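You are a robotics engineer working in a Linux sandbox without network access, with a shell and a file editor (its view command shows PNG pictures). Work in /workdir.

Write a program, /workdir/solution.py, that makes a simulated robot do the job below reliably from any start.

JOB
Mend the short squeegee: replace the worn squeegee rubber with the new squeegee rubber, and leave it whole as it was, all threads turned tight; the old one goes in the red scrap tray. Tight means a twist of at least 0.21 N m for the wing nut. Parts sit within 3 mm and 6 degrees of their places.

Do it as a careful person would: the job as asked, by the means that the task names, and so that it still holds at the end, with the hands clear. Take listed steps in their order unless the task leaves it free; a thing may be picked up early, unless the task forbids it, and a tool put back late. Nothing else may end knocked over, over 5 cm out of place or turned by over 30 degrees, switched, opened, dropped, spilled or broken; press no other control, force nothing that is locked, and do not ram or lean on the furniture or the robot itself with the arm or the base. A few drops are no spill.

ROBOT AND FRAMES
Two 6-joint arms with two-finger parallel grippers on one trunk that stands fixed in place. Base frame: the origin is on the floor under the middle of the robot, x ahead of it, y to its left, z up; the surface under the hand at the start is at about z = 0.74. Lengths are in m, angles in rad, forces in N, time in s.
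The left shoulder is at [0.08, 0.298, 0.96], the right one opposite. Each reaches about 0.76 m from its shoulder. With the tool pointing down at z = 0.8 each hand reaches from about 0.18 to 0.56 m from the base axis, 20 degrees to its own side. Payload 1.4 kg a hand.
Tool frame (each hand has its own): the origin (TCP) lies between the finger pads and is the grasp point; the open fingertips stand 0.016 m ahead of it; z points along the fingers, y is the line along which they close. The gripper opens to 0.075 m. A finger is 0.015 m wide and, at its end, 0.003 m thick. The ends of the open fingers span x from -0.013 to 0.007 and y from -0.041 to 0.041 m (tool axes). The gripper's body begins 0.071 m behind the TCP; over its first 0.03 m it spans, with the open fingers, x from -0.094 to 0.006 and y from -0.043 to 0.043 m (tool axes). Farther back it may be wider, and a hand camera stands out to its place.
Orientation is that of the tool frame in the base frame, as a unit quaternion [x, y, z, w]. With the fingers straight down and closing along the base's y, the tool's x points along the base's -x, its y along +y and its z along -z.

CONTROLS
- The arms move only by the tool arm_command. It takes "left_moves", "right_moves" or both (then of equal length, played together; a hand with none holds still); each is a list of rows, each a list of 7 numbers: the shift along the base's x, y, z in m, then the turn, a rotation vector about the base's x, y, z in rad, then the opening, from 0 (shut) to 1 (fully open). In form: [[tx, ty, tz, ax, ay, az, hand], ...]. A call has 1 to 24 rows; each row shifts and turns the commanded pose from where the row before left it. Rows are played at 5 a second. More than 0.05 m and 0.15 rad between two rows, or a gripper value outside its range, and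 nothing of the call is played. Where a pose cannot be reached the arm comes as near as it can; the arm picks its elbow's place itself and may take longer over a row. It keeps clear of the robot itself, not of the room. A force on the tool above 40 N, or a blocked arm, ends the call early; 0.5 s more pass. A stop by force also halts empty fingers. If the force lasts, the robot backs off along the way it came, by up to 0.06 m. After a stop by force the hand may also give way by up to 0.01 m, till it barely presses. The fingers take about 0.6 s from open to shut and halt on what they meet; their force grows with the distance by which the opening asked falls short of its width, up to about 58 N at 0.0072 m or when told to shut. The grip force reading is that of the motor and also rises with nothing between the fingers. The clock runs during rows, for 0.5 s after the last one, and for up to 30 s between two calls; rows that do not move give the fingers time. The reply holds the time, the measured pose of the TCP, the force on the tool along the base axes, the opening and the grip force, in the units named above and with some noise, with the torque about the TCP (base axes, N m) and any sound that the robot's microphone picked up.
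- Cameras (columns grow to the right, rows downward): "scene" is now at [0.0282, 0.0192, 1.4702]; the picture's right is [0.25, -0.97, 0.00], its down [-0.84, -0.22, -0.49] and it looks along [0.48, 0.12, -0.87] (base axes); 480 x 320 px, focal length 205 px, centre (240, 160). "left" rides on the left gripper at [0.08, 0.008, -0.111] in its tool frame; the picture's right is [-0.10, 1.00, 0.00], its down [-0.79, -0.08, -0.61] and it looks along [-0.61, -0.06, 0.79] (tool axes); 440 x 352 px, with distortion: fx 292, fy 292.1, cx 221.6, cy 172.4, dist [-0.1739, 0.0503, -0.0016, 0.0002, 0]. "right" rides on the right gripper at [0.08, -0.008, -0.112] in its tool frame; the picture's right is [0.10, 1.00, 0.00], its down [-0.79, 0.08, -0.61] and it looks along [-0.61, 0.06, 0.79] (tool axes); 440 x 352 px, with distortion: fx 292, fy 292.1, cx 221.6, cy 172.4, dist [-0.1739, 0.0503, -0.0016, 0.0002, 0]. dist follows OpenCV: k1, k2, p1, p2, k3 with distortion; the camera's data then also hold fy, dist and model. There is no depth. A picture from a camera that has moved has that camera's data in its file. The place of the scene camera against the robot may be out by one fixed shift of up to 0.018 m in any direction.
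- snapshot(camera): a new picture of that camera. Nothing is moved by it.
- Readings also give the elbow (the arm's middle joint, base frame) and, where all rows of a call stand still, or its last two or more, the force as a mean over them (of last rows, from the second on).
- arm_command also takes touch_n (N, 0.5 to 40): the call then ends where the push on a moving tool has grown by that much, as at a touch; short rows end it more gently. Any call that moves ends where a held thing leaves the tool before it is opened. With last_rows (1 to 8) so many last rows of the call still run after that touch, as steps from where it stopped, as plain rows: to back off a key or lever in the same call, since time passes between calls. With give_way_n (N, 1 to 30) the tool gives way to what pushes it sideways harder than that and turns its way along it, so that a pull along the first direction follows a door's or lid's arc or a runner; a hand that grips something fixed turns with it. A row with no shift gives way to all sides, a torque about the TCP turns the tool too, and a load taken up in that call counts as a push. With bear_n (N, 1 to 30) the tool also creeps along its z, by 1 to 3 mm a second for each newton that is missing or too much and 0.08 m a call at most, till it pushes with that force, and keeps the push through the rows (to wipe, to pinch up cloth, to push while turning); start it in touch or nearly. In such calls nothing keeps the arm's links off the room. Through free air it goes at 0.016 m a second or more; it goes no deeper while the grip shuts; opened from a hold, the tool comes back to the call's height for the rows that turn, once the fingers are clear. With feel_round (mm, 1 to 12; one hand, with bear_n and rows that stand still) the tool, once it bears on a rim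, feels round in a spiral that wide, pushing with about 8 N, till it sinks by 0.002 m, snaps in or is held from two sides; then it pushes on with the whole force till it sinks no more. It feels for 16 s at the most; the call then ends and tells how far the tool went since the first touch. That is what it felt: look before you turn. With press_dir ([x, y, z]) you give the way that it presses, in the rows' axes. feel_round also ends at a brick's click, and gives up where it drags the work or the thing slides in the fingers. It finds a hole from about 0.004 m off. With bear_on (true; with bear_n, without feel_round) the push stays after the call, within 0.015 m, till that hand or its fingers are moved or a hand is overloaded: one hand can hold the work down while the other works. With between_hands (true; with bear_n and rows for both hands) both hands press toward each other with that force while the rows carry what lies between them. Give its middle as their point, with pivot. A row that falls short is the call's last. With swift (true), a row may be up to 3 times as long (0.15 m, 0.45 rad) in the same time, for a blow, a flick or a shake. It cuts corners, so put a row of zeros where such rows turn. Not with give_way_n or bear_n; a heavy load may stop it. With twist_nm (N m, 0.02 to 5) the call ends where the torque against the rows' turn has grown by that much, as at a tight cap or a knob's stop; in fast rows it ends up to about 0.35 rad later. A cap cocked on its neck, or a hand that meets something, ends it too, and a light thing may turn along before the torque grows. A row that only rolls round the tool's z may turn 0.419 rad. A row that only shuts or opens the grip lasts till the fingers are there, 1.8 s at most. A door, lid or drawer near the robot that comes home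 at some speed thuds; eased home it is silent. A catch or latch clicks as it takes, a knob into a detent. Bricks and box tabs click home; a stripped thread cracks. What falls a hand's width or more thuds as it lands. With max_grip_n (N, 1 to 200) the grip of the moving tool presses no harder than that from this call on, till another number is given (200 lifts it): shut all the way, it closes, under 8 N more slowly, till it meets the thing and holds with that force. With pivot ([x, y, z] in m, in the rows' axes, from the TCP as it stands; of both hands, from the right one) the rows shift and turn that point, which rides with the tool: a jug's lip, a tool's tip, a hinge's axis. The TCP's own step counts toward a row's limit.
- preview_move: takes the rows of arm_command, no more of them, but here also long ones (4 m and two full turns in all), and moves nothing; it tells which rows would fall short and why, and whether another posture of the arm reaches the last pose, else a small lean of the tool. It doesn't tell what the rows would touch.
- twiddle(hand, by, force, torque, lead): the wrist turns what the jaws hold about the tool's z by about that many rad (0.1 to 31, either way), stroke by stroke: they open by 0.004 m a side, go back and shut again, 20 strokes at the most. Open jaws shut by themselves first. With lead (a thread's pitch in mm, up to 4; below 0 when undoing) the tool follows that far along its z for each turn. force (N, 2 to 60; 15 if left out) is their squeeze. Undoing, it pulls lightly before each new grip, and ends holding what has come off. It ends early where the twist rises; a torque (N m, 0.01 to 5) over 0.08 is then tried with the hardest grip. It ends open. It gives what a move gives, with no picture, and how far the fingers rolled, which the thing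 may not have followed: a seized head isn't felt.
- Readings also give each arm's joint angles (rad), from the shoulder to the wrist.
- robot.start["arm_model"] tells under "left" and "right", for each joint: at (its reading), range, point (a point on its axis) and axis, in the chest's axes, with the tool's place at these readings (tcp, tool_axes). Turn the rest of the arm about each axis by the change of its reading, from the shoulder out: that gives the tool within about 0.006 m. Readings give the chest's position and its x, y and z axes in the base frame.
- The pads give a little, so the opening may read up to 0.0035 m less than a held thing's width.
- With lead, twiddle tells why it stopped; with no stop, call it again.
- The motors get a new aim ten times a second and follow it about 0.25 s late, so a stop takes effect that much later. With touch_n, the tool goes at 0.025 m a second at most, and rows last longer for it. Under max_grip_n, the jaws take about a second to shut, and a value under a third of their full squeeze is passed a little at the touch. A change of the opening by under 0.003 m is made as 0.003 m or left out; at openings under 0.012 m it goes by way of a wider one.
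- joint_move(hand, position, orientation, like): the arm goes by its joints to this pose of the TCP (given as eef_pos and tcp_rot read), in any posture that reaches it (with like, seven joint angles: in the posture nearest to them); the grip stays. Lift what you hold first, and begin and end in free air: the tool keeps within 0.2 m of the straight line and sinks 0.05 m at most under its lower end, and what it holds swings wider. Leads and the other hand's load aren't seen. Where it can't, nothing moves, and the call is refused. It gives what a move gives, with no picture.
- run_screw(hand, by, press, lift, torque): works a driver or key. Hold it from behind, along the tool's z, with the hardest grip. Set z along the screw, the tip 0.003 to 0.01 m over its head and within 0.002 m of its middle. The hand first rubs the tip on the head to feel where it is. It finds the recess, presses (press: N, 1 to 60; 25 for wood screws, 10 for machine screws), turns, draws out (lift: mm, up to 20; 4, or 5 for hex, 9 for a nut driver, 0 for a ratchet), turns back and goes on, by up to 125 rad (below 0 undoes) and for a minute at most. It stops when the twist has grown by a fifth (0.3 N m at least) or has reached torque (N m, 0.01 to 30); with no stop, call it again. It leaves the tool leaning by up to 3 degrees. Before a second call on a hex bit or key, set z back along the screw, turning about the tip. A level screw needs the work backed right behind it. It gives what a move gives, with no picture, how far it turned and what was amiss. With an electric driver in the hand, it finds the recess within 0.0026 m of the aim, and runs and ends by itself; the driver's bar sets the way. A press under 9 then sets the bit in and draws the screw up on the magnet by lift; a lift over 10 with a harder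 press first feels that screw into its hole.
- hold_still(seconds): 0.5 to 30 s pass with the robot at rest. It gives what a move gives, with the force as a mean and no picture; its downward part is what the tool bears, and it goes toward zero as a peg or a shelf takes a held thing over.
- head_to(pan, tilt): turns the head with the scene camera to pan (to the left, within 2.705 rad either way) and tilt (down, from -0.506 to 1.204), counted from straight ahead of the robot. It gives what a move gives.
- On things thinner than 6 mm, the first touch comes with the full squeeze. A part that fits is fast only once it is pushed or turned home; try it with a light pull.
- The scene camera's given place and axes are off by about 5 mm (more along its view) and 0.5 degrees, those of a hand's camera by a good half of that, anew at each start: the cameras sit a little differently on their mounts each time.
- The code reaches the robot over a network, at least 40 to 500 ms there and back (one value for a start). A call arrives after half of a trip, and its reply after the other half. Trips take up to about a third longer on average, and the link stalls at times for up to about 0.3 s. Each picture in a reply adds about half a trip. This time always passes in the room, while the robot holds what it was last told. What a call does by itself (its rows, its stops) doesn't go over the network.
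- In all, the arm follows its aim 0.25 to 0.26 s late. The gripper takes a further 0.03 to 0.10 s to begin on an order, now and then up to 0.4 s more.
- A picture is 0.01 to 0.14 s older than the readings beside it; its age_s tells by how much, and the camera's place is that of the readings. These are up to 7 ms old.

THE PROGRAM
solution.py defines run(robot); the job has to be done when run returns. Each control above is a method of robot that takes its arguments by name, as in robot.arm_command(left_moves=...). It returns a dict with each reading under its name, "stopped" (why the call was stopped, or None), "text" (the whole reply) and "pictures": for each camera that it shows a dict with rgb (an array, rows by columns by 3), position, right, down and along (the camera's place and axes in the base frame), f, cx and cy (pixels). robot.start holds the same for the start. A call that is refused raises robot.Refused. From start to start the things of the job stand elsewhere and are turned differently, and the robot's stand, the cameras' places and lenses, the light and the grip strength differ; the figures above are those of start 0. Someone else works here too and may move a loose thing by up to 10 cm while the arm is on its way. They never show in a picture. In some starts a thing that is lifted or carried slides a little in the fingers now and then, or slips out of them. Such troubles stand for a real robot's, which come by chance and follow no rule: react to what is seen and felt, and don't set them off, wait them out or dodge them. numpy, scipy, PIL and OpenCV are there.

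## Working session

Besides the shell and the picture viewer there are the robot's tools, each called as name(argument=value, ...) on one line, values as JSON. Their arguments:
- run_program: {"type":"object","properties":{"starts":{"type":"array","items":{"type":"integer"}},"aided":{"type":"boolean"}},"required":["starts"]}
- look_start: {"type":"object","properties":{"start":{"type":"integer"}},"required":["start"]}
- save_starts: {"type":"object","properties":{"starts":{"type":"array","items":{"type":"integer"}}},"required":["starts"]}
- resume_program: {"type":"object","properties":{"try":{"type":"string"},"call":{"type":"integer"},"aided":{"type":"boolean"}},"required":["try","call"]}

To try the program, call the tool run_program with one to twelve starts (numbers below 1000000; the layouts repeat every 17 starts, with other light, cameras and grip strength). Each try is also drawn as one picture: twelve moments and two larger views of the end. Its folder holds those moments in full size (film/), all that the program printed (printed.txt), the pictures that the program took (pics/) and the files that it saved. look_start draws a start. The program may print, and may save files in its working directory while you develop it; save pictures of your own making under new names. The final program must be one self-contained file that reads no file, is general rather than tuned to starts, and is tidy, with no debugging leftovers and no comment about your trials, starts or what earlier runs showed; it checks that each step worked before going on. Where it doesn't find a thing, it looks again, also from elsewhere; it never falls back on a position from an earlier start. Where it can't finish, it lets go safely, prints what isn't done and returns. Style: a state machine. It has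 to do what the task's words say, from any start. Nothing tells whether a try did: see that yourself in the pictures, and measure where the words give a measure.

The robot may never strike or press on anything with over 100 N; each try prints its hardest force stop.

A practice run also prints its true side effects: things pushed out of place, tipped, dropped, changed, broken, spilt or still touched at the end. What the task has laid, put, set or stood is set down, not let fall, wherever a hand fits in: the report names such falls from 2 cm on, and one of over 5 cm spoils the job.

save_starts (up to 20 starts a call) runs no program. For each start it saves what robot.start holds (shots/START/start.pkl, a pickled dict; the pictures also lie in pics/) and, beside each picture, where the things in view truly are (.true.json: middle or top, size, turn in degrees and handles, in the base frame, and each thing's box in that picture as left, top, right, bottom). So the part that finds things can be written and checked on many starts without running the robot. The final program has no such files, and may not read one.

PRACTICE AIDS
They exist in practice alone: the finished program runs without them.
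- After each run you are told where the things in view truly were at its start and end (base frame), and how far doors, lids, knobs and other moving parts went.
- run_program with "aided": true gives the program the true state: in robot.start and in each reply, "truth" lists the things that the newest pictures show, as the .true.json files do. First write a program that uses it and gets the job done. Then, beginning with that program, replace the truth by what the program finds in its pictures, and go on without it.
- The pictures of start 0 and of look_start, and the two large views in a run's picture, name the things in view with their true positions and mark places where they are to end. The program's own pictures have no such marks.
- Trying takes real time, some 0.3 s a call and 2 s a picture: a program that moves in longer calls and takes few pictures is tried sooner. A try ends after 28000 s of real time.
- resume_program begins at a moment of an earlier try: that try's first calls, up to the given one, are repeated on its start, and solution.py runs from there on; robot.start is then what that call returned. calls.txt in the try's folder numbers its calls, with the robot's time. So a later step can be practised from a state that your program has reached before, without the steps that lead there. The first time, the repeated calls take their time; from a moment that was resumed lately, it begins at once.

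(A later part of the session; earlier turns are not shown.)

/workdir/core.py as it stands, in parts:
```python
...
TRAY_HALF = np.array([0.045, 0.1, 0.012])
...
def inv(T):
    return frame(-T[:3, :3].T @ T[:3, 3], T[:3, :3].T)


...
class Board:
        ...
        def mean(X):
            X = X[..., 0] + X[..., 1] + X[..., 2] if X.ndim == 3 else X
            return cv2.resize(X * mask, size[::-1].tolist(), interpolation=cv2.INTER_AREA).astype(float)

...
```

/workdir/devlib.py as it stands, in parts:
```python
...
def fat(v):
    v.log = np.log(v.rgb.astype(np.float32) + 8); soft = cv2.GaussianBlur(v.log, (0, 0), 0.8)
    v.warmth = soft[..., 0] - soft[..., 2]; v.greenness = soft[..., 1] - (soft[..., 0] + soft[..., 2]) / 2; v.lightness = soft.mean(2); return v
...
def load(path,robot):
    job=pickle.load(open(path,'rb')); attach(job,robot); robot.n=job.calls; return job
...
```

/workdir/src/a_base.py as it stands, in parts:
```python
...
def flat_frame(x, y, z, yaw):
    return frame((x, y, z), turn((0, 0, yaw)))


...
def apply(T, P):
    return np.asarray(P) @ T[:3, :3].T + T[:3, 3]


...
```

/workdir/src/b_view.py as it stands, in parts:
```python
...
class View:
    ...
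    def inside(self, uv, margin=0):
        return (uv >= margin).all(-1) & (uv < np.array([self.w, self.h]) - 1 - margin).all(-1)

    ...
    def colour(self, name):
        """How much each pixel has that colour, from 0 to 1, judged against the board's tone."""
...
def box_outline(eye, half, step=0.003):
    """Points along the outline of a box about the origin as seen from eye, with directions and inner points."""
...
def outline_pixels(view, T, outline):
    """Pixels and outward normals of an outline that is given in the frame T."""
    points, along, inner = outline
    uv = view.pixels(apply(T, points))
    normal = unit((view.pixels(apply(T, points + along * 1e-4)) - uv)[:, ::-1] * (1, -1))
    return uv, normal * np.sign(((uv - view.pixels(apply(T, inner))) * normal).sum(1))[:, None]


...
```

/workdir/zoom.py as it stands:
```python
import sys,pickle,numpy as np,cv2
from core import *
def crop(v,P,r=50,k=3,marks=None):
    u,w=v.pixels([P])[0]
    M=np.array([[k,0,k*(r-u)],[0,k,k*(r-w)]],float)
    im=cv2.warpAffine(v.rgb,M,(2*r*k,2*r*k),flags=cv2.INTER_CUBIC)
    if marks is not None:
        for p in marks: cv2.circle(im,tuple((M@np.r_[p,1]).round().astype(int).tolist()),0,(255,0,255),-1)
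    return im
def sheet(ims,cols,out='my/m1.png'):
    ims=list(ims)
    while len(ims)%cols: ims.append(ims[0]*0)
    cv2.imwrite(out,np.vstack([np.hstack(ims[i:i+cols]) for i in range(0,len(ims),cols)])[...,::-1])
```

View /workdir/my/m1.png

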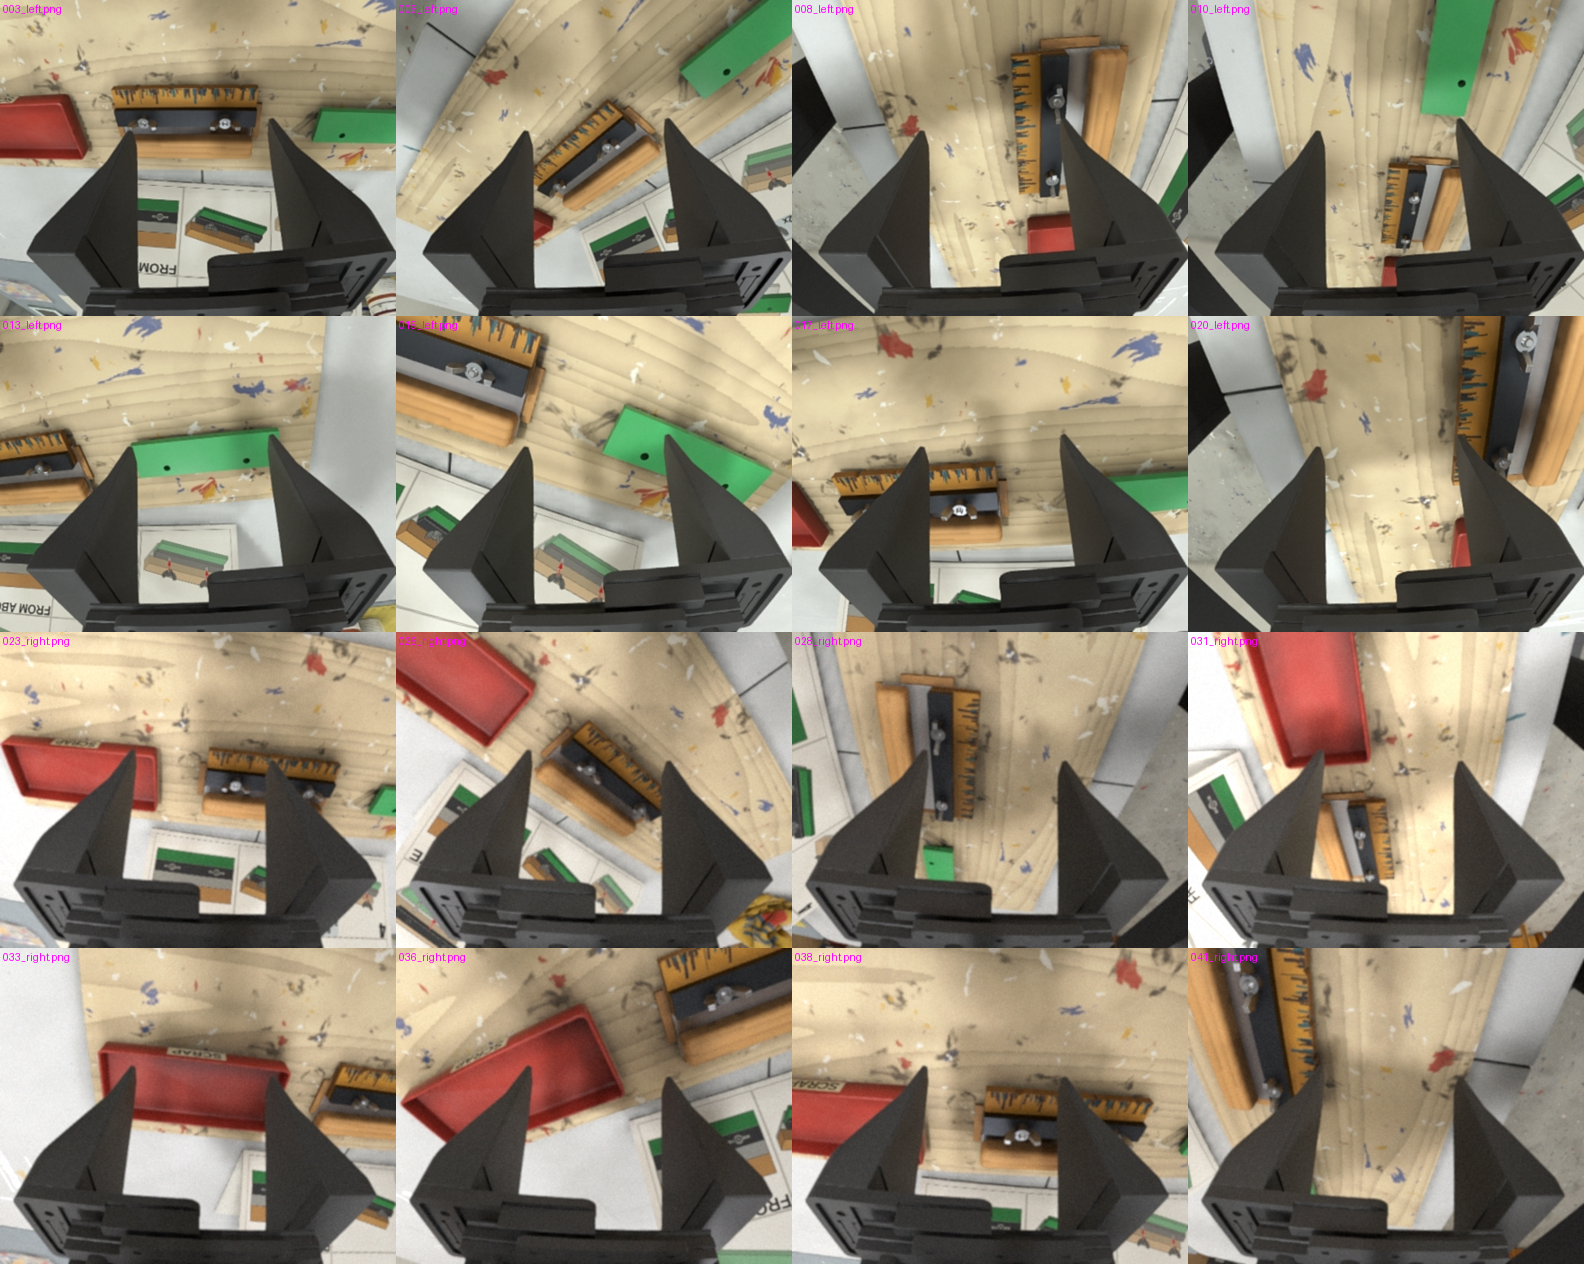

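```bash
cd /workdir && grep -n "" runs/016_start0/dev.txt | sed -n '/STATE scrap_old/,$p' | cut -c1-260 | head -60; python - <<'E'
import os; os.chdir('/workdir/my')
import sys; sys.path.insert(0,'/workdir')
from devlib import *
from zoom import sheet
V=pickle.load(open('/workdir/runs/016_start0/views.pkl','rb'))
ims=[]
for n,s,side,v in V:
    if 292<n<400:
        im=v.rgb.copy(); im[v.hidden>0]=im[v.hidden>0]//2+np.array([0,0,60],np.uint8)
        cv2.putText(im,str(n),(3,14),0,0.5,(255,0,255)); ims.append(cv2.resize(im,None,fx=0.7,fy=0.7))
print(len(ims)); sheet(ims[:25],5,'/workdir/my/m1.png')
E
```

```text
81:[292] === STATE scrap_old -1 clock 496.6 pics 49 real 546
82:[297]    look r  [ -7.2  -20.48  41.33] miss [-4.3   2.48 -5.33  0.33  0.69  0.08] F [ 0.  -1.5  2.7] w 0.0611 [('worn sque', [392, 109, 759], -90, 1), ('squeegee ', [428, 110, 767], -90, 0), ('red scrap', [425, -130, 761], -90, 0)]
83:[299]    look r  [-11.38 -17.47  20.5 ] miss [-1.48 -1.49  0.7   0.09  0.51 -0.3 ] F [-1.   -1.65  1.85] w 0.0611 [('worn sque', [392, 109, 759], -90, 1), ('squeegee ', [428, 110, 767], -90, 0), ('red scrap', [425, -130, 761], -90, 0)]
84:[301]    look r  [-12.78 -18.88   9.01] miss [-0.14  0.32 -0.52  0.33  0.25 -0.5 ] F [-0.77 -0.28  2.24] w 0.0611 [('worn sque', [392, 109, 759], -90, 1), ('squeegee ', [428, 110, 767], -90, 0), ('red scrap', [425, -130, 761], -90, 0)]
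85:[303]    look r  [-11.65 -18.32   8.41] miss [-1.28 -0.24  0.07  0.15  0.38 -0.46] F [0.52 1.05 3.02] w 0.0441 [('worn sque', [393, 110, 760], -90, 2), ('squeegee ', [428, 110, 767], -90, 0), ('red scrap', [425, -130, 761], -90, 0)]
86:[312]    look r  [  29.14 -266.42   50.08] miss [-5.45  1.51 -0.67  0.32  0.45  0.12] F [ 4.   1.2 -3.2] w 0.0441 [('worn sque', [434, -137, 801], -90, 2), ('red scrap', [425, -130, 761], -90, 0), ('squeegee ', [429, 110, 767], -90, 0)]
87:[316]    look r  [  26.44 -247.34   52.34] miss [-3.    0.53 -2.93 -0.36  0.49 -0.81] F [-5.  -2.6 -0.2] w 0.0441 [('worn sque', [431, -118, 803], -89, 2), ('red scrap', [425, -130, 761], -90, 0), ('squeegee ', [429, 110, 767], -90, 0)]
88:[320]    look r  [  23.8  -198.38   53.47] miss [-3.8  -1.62 -4.06 -0.63  0.59 -0.78] F [0.3 0.5 0.5] w 0.0441 [('worn sque', [428, -69, 804], -89, 2), ('red scrap', [425, -130, 761], -90, 0), ('squeegee ', [429, 110, 767], -90, 0)]
89:[324]    look r  [  24.14 -301.03   50.5 ] miss [-4.14  1.03 -1.08  0.15  0.45 -0.  ] F [ 0.8  0.7 -1.9] w 0.0441 [('worn sque', [429, -171, 801], -90, 2), ('red scrap', [425, -130, 761], -90, 0), ('squeegee ', [429, 110, 767], -90, 0)]
90:[328]    look r  [ -80.15 -201.84   48.03] miss [ 0.15  1.84  1.39  0.09 -0.07 -0.89] F [ 3.   1.3 -0.7] w 0.0441 [('worn sque', [325, -73, 799], -89, 1), ('red scrap', [425, -130, 761], -90, 0), ('squeegee ', [429, 110, 767], -90, 0)]
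91:[332]    look r  [  34.15 -241.82   53.46] miss [-4.51  0.52 -4.05  0.12  0.83 -0.12] F [-3.4 -1.   0.1] w 0.0441 [('worn sque', [439, -113, 804], -92, 2), ('red scrap', [425, -130, 761], -90, 0), ('squeegee ', [429, 110, 767], -90, 0)]
92:[336]    look r  [  34.32 -222.98   52.39] miss [-4.23 -0.22 -2.97 -0.22  0.82 -0.7 ] F [ 2.  -0.2  1.6] w 0.0441 [('worn sque', [439, -94, 803], -91, 2), ('red scrap', [425, -130, 761], -90, 0), ('squeegee ', [429, 110, 767], -90, 0)]
93:[340]    look r  [  20.38 -199.6    52.42] miss [-0.38 -0.4  -3.01 -0.39 -0.03 -0.73] F [ 0.1 -0.4 -1.3] w 0.0441 [('worn sque', [426, -71, 803], -91, 1), ('red scrap', [425, -130, 761], -90, 0), ('squeegee ', [429, 110, 767], -90, 0)]
94:[344]    look r  [  24.23 -301.81   49.6 ] miss [-4.23  1.81 -0.19  0.23  0.4   0.11] F [ 5.3  1.6 -2. ] w 0.0441 [('worn sque', [430, -172, 800], -92, 2), ('red scrap', [425, -130, 761], -90, 0), ('squeegee ', [429, 110, 767], -90, 0)]
95:[348]    look r  [ -80.15 -202.26   49.52] miss [ 0.15  2.26 -0.1   0.2  -0.45 -0.7 ] F [-2.  -2.6 -1.4] w 0.0441 [('worn sque', [326, -73, 800], -91, 1), ('red scrap', [425, -130, 761], -90, 0), ('squeegee ', [429, 110, 767], -90, 0)]
96:[352]    look r  [  37.25 -241.78   52.79] miss [-5.82  1.95 -3.38 -0.05  1.04  0.26] F [-6.  -2.1  0.2] w 0.0441 [('worn sque', [443, -112, 804], -92, 2), ('red scrap', [425, -130, 761], -90, 0), ('squeegee ', [429, 110, 767], -90, 0)]
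97:[356]    look r  [  37.08 -222.19   53.13] miss [-5.26  0.46 -3.72 -0.39  0.85 -0.55] F [-5.2 -2.6  0.7] w 0.0441 [('worn sque', [442, -93, 804], -91, 2), ('red scrap', [425, -130, 761], -90, 0), ('squeegee ', [429, 110, 767], -90, 0)]
98:[360]    look r  [  21.43 -200.21   50.43] miss [-1.43  0.21 -1.02 -0.23  0.02 -0.85] F [-1.9 -2.  -2.4] w 0.0441 [('worn sque', [427, -71, 801], -91, 1), ('red scrap', [425, -130, 761], -90, 0), ('squeegee ', [429, 110, 767], -90, 0)]
99:[364]    look r  [  25.43 -301.86   48.18] miss [-5.43  1.86  1.23  0.05  0.56  0.1 ] F [-0.1 -0.4 -1.9] w 0.0441 [('worn sque', [431, -172, 799], -92, 2), ('red scrap', [425, -130, 761], -90, 0), ('squeegee ', [429, 110, 767], -90, 0)]
100:[368]    look r  [ -80.22 -202.27   47.41] miss [ 0.22  2.27  2.01  0.17 -0.36 -0.87] F [ 4.   2.6 -2.4] w 0.0441 [('worn sque', [325, -73, 798], -91, 1), ('red scrap', [425, -130, 761], -90, 0), ('squeegee ', [429, 110, 767], -90, 0)]
101:[372]    look r  [  36.96 -241.04   53.6 ] miss [-5.22  1.4  -4.19  0.22  0.97  0.09] F [-5.7 -2.  -0.6] w 0.0441 [('worn sque', [442, -112, 804], -92, 2), ('red scrap', [425, -130, 761], -90, 0), ('squeegee ', [429, 110, 767], -90, 0)]
102:[376]    look r  [  35.25 -221.12   52.47] miss [-3.15 -0.42 -3.06 -0.49  0.59 -0.7 ] F [-5.8 -3.   0.2] w 0.0441 [('worn sque', [440, -92, 803], -91, 2), ('red scrap', [425, -130, 761], -90, 0), ('squeegee ', [429, 110, 767], -90, 0)]
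103:[380]    look r  [  21.   -200.01   50.42] miss [-1.    0.01 -1.01 -0.13 -0.14 -0.71] F [-1.5 -1.4  0.3] w 0.0441 [('worn sque', [426, -71, 801], -91, 1), ('red scrap', [425, -130, 761], -90, 0), ('squeegee ', [429, 110, 767], -90, 0)]
104:[384]    look r  [  25.17 -301.07   49.4 ] miss [-5.17  1.07  0.02  0.15  0.4   0.01] F [ 0.9  0.7 -2.1] w 0.0439 [('worn sque', [430, -172, 799], -92, 4), ('red scrap', [425, -130, 761], -90, 0), ('squeegee ', [429, 110, 767], -90, 0)]
105:[388]    look r  [ -81.03 -200.62   46.79] miss [ 1.03  0.62  2.62  0.2  -0.41 -0.99] F [ 3.9  2.5 -2. ] w 0.0439 [('worn sque', [324, -72, 796], -91, 4), ('red scrap', [425, -130, 761], -90, 0), ('squeegee ', [429, 110, 767], -90, 0)]
106:[392]    look r  [  35.85 -240.55   35.89] miss [-4.09  1.06 -4.48  0.17  0.5   0.01] F [-0.8 -0.6  1. ] w 0.0439 [('worn sque', [441, -111, 785], -92, 4), ('red scrap', [425, -130, 761], -90, 0), ('squeegee ', [429, 110, 767], -90, 0)]
107:[392] the worn rubber has slid in the fingers by 4.9 mm
108:[398]    look r  [  33.19 -236.28   20.94] miss [-1.18 -0.99  4.6  -0.68 -0.09 -0.47] F [ 1.2 -0.3 -2.8] w 0.055 [('worn sque', [440, -110, 768], -92, 7), ('red scrap', [428, -129, 761], -89, 0), ('squeegee ', [429, 110, 767], -90, 0)]
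109:[398] put the worn rubber in the scrap tray: the worn rubber does not lie in the scrap tray
110:[399] === STATE scrap_old -1 clock 647.2 pics 75 real 702
111:[403]    look r  [  36.48 -234.72   55.31] miss [-1.25 -2.98 -8.82 -0.99 -0.09 -0.99] F [-0.2 -0.5  2. ] w 0.0611 [('worn sque', [440, -110, 768], -92, 7), ('red scrap', [428, -129, 761], -89, 0), ('squeegee ', [429, 110, 767], -90, 0)]
112:[405]    look r  [  36.7  -236.35   34.85] miss [-1.25 -1.74 -0.94 -0.55  0.04 -0.52] F [-0.45 -0.05  2.44] w 0.0611 [('worn sque', [440, -110, 768], -92, 7), ('red scrap', [428, -129, 761], -89, 0), ('squeegee ', [429, 110, 767], -90, 0)]
113:[407]    look r  [  34.98 -237.6    25.97] miss [ 0.34 -2.78 -5.24 -0.22 -0.25  0.06] F [-3.86 -0.47 10.18] w 0.0607 [('worn sque', [441, -110, 768], -92, 7), ('red scrap', [428, -129, 761], -89, 0), ('squeegee ', [429, 110, 767], -90, 0)]
114:[409]    look r  [  42.   -237.55   24.46] miss [-6.66 -2.55 -4.44 -0.2   1.78  0.15] F [-2.01  2.52 19.43] w 0.0609 [('worn sque', [448, -110, 775], -94, 18), ('red scrap', [433, -130, 773], -89, 16), ('squeegee ', [429, 110, 767], -90, 0)]
115:[409] the worn rubber is 10 mm from where it was
116:[413]    look r  [  42.71 -239.2    60.76] miss [-1.01  0.42 -7.71 -0.08  0.26 -0.92] F [0.1 0.3 2.1] w 0.0611 [('worn sque', [443, -110, 768], -92, 7), ('red scrap', [428, -130, 761], -89, 0), ('squeegee ', [429, 110, 767], -90, 0)]
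117:[415]    look r  [  39.45 -234.27   35.52] miss [-1.88 -0.19  0.3  -0.01 -0.1   0.66] F [ 0.21 -0.53  1.74] w 0.0611 [('worn sque', [443, -110, 768], -92, 7), ('red scrap', [428, -130, 761], -89, 0), ('squeegee ', [429, 110, 767], -90, 0)]
118:[417]    look r  [  38.23 -234.78   26.09] miss [-0.65  0.38 -2.46 -0.02 -0.06  0.67] F [-1.68 -0.82  4.39] w 0.0611 [('worn sque', [443, -110, 768], -92, 7), ('red scrap', [428, -130, 761], -89, 0), ('squeegee ', [429, 110, 767], -90, 0)]
119:[417] the worn rubber is 17 mm from where it was
120:[421]    look r  [  39.15 -244.79   53.71] miss [-1.55 -1.53 -7.66 -0.32  0.06 -0.08] F [-0.3  0.4  2. ] w 0.0611 [('worn sque', [443, -110, 768], -92, 7), ('red scrap', [428, -130, 761], -89, 0), ('squeegee ', [429, 110, 767], -90, 0)]
121:[423]    look r  [  38.64 -245.98   34.76] miss [-0.99 -0.76 -1.75 -0.35  0.14 -0.01] F [-0.65  0.15  2.19] w 0.0611 [('worn sque', [443, -110, 768], -92, 7), ('red scrap', [428, -130, 761], -89, 0), ('squeegee ', [429, 110, 767], -90, 0)]
122:[425]    look r  [  37.55 -244.98   25.65] miss [ 0.24  4.52 -5.68  0.73  0.03  0.21] F [-5.91 -2.71 12.54] w 0.0607 [('worn sque', [443, -110, 768], -92, 7), ('red scrap', [428, -130, 761], -89, 0), ('squeegee ', [429, 110, 767], -90, 0)]
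123:[427]    look r  [  38.13 -244.89   25.4 ] miss [-0.34  4.58 -5.52  1.29  0.32  0.24] F [-3.37 -1.86 17.16] w 0.0607 [('worn sque', [443, -110, 768], -92, 7), ('red scrap', [429, -130, 762], -89, 1), ('squeegee ', [429, 110, 767], -90, 0)]
124:[429]    look r  [  44.5  -244.55   23.99] miss [-6.45  4.3  -3.15  1.51  1.44  0.3 ] F [-4.77 -4.   12.16] w 0.0609 [('worn sque', [450, -110, 775], -93, 18), ('red scrap', [434, -129, 773], -89, 16), ('squeegee ', [429, 110, 767], -90, 0)]
125:[429] the worn rubber is 11 mm from where it was
126:[433]    look r  [  44.36 -236.29   60.88] miss [ 0.06 -2.61 -7.49 -0.89  0.08 -0.64] F [-2.3 -0.7  1.1] w 0.0611 [('worn sque', [445, -110, 768], -91, 7), ('red scrap', [429, -129, 761], -89, 0), ('squeegee ', [429, 110, 767], -90, 0)]
127:[433] the worn rubber is 12 mm from where it was
128:[437]    look r  [  40.49 -242.33   55.19] miss [ 0.31 -3.12 -7.9  -0.69  0.07 -0.09] F [-0.4  0.5  1.8] w 0.0611 [('worn sque', [445, -110, 768], -91, 7), ('red scrap', [429, -129, 761], -89, 0), ('squeegee ', [429, 110, 767], -90, 0)]
129:[439]    look r  [  41.16 -247.94   33.55] miss [-0.58 -3.14 -1.47 -0.42 -0.33 -0.  ] F [-0.78  0.54  2.32] w 0.0611 [('worn sque', [445, -110, 768], -91, 7), ('red scrap', [429, -129, 761], -89, 0), ('squeegee ', [429, 110, 767], -90, 0)]
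130:[439] the worn rubber is 11 mm from where it was
131:[443]    look r  [  41.68 -238.42   54.76] miss [-0.66 -1.78 -7.88 -0.67  0.05 -0.55] F [-0.4 -0.3  2.7] w 0.0611 [('worn sque', [445, -110, 768], -91, 7), ('red scrap', [429, -129, 761], -89, 0), ('squeegee ', [429, 110, 767], -90, 0)]
132:[445]    look r  [  40.95 -244.91   32.47] miss [-0.13 -1.59 -0.81 -0.55 -0.1   0.06] F [-0.8   0.33  2.28] w 0.0611 [('worn sque', [445, -110, 768], -91, 7), ('red scrap', [429, -129, 761], -89, 0), ('squeegee ', [429, 110, 767], -90, 0)]
133:[447]    look r  [  42.08 -242.32   19.85] miss [-1.21  2.22  0.29 -0.23 -0.22 -0.18] F [-3.65 -2.38  1.48] w 0.0611 [('worn sque', [445, -110, 768], -91, 7), ('red scrap', [429, -129, 761], -89, 0), ('squeegee ', [429, 110, 767], -90, 0)]
134:[449]    look r  [  41.33 -240.88   19.79] miss [-0.57  1.14  0.35 -0.21 -0.21 -0.17] F [-1.88 -1.78  1.53] w 0.0611 [('worn sque', [445, -110, 768], -91, 7), ('red scrap', [429, -129, 761], -89, 0), ('squeegee ', [429, 110, 767], -90, 0)]
135:[450] put the worn rubber in the scrap tray: the grip missed the worn rubber
136:[452] === STATE scrap_old -1 clock 716.5 pics 94 real 769
137:[456]    look r  [  41.1  -238.15   48.1 ] miss [-0.39 -1.5  -1.91  0.06  0.03  0.29] F [ 0.1 -0.8  2.4] w 0.0621 [('worn sque', [446, -110, 768], -90, 7), ('red scrap', [427, -129, 761], -90, 0), ('squeegee ', [429, 110, 767], -90, 0)]
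138:[458]    look r  [  40.17 -239.     34.06] miss [ 1.24 -1.48 -0.61  0.1   0.1   0.63] F [-1.1  -0.13  1.74] w 0.0621 [('worn sque', [446, -110, 768], -90, 7), ('red scrap', [427, -129, 761], -90, 0), ('squeegee ', [429, 110, 767], -90, 0)]
139:[460]    look r  [  43.08 -240.99   20.38] miss [-1.74  0.57  0.08  0.08  0.15  0.4 ] F [-1.03 -0.42  1.98] w 0.0621 [('worn sque', [446, -110, 768], -90, 7), ('red scrap', [427, -129, 761], -90, 0), ('squeegee ', [429, 110, 767], -90, 0)]
140:[461] put the worn rubber in the scrap tray: the grip missed the worn rubber
26
```

View /workdir/my/m1.png

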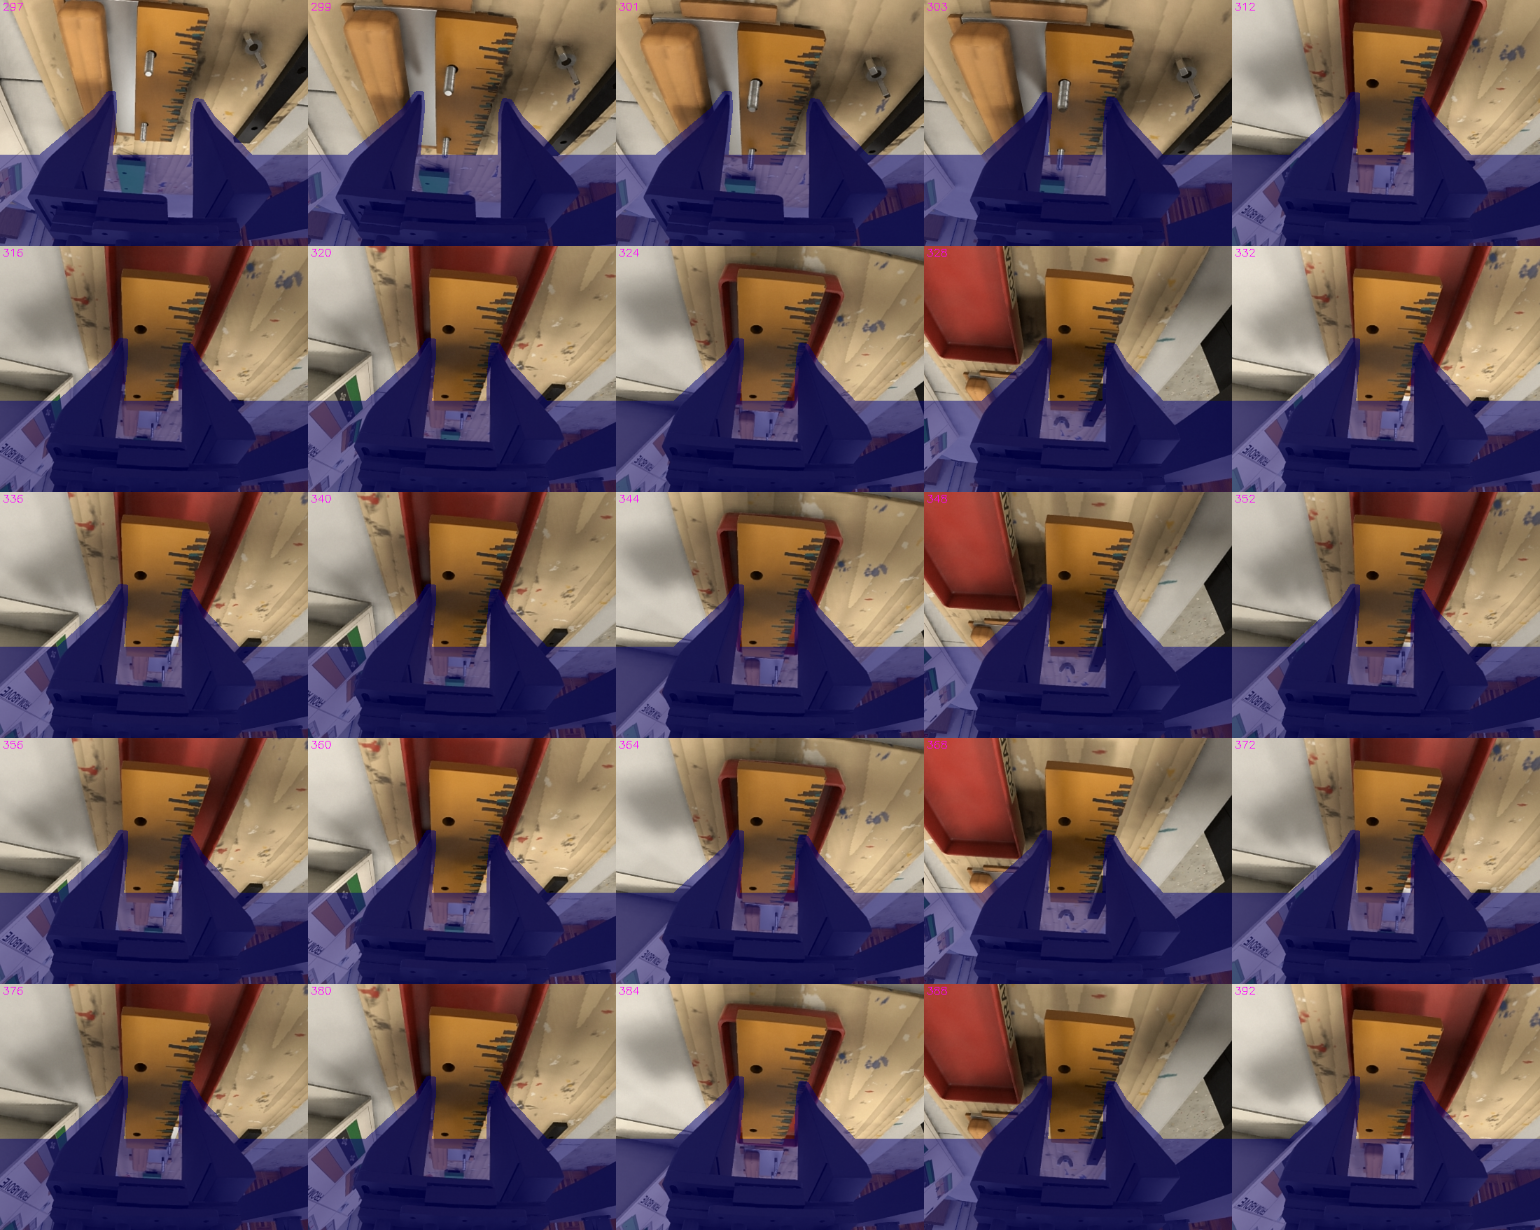

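```bash
cd /workdir && cat > t_tray.py <<'E'
import os; os.chdir('/workdir/my')
import sys; sys.path.insert(0,'/workdir')
from devlib import *
from zoom import sheet
job=pickle.load(open('/workdir/runs/016_start0/s_43.pkl','rb'))
V=pickle.load(open('/workdir/runs/016_start0/views.pkl','rb'))
vs=job.board.views[8:]+[fat(v) for n,s,side,v in V if n in (312,324,328,392,403,447)]
ims=[]
T=flat_frame(0.02,-0.24,0.012,0)
for v in vs:
    im=v.rgb.copy()
    uv,nr=outline_pixels(v,T,box_outline(apply(inv(T),v.eye),TRAY_HALF))
    for p in uv: cv2.circle(im,tuple(p.round().astype(int).tolist()),0,(0,255,255),-1)
    g=np.clip(-(v.greenness-v.tone[1])*400,0,255).astype(np.uint8)
    r=(v.colour('red')*255).astype(np.uint8)
    if v.inside(uv).mean()>0.3: ims+= [cv2.resize(x,None,fx=0.6,fy=0.6) for x in (im,np.dstack([g]*3),np.dstack([r]*3))]
sheet(ims,6,'/workdir/my/m1.png')
E
python t_tray.py
```

```text
(no output)
```

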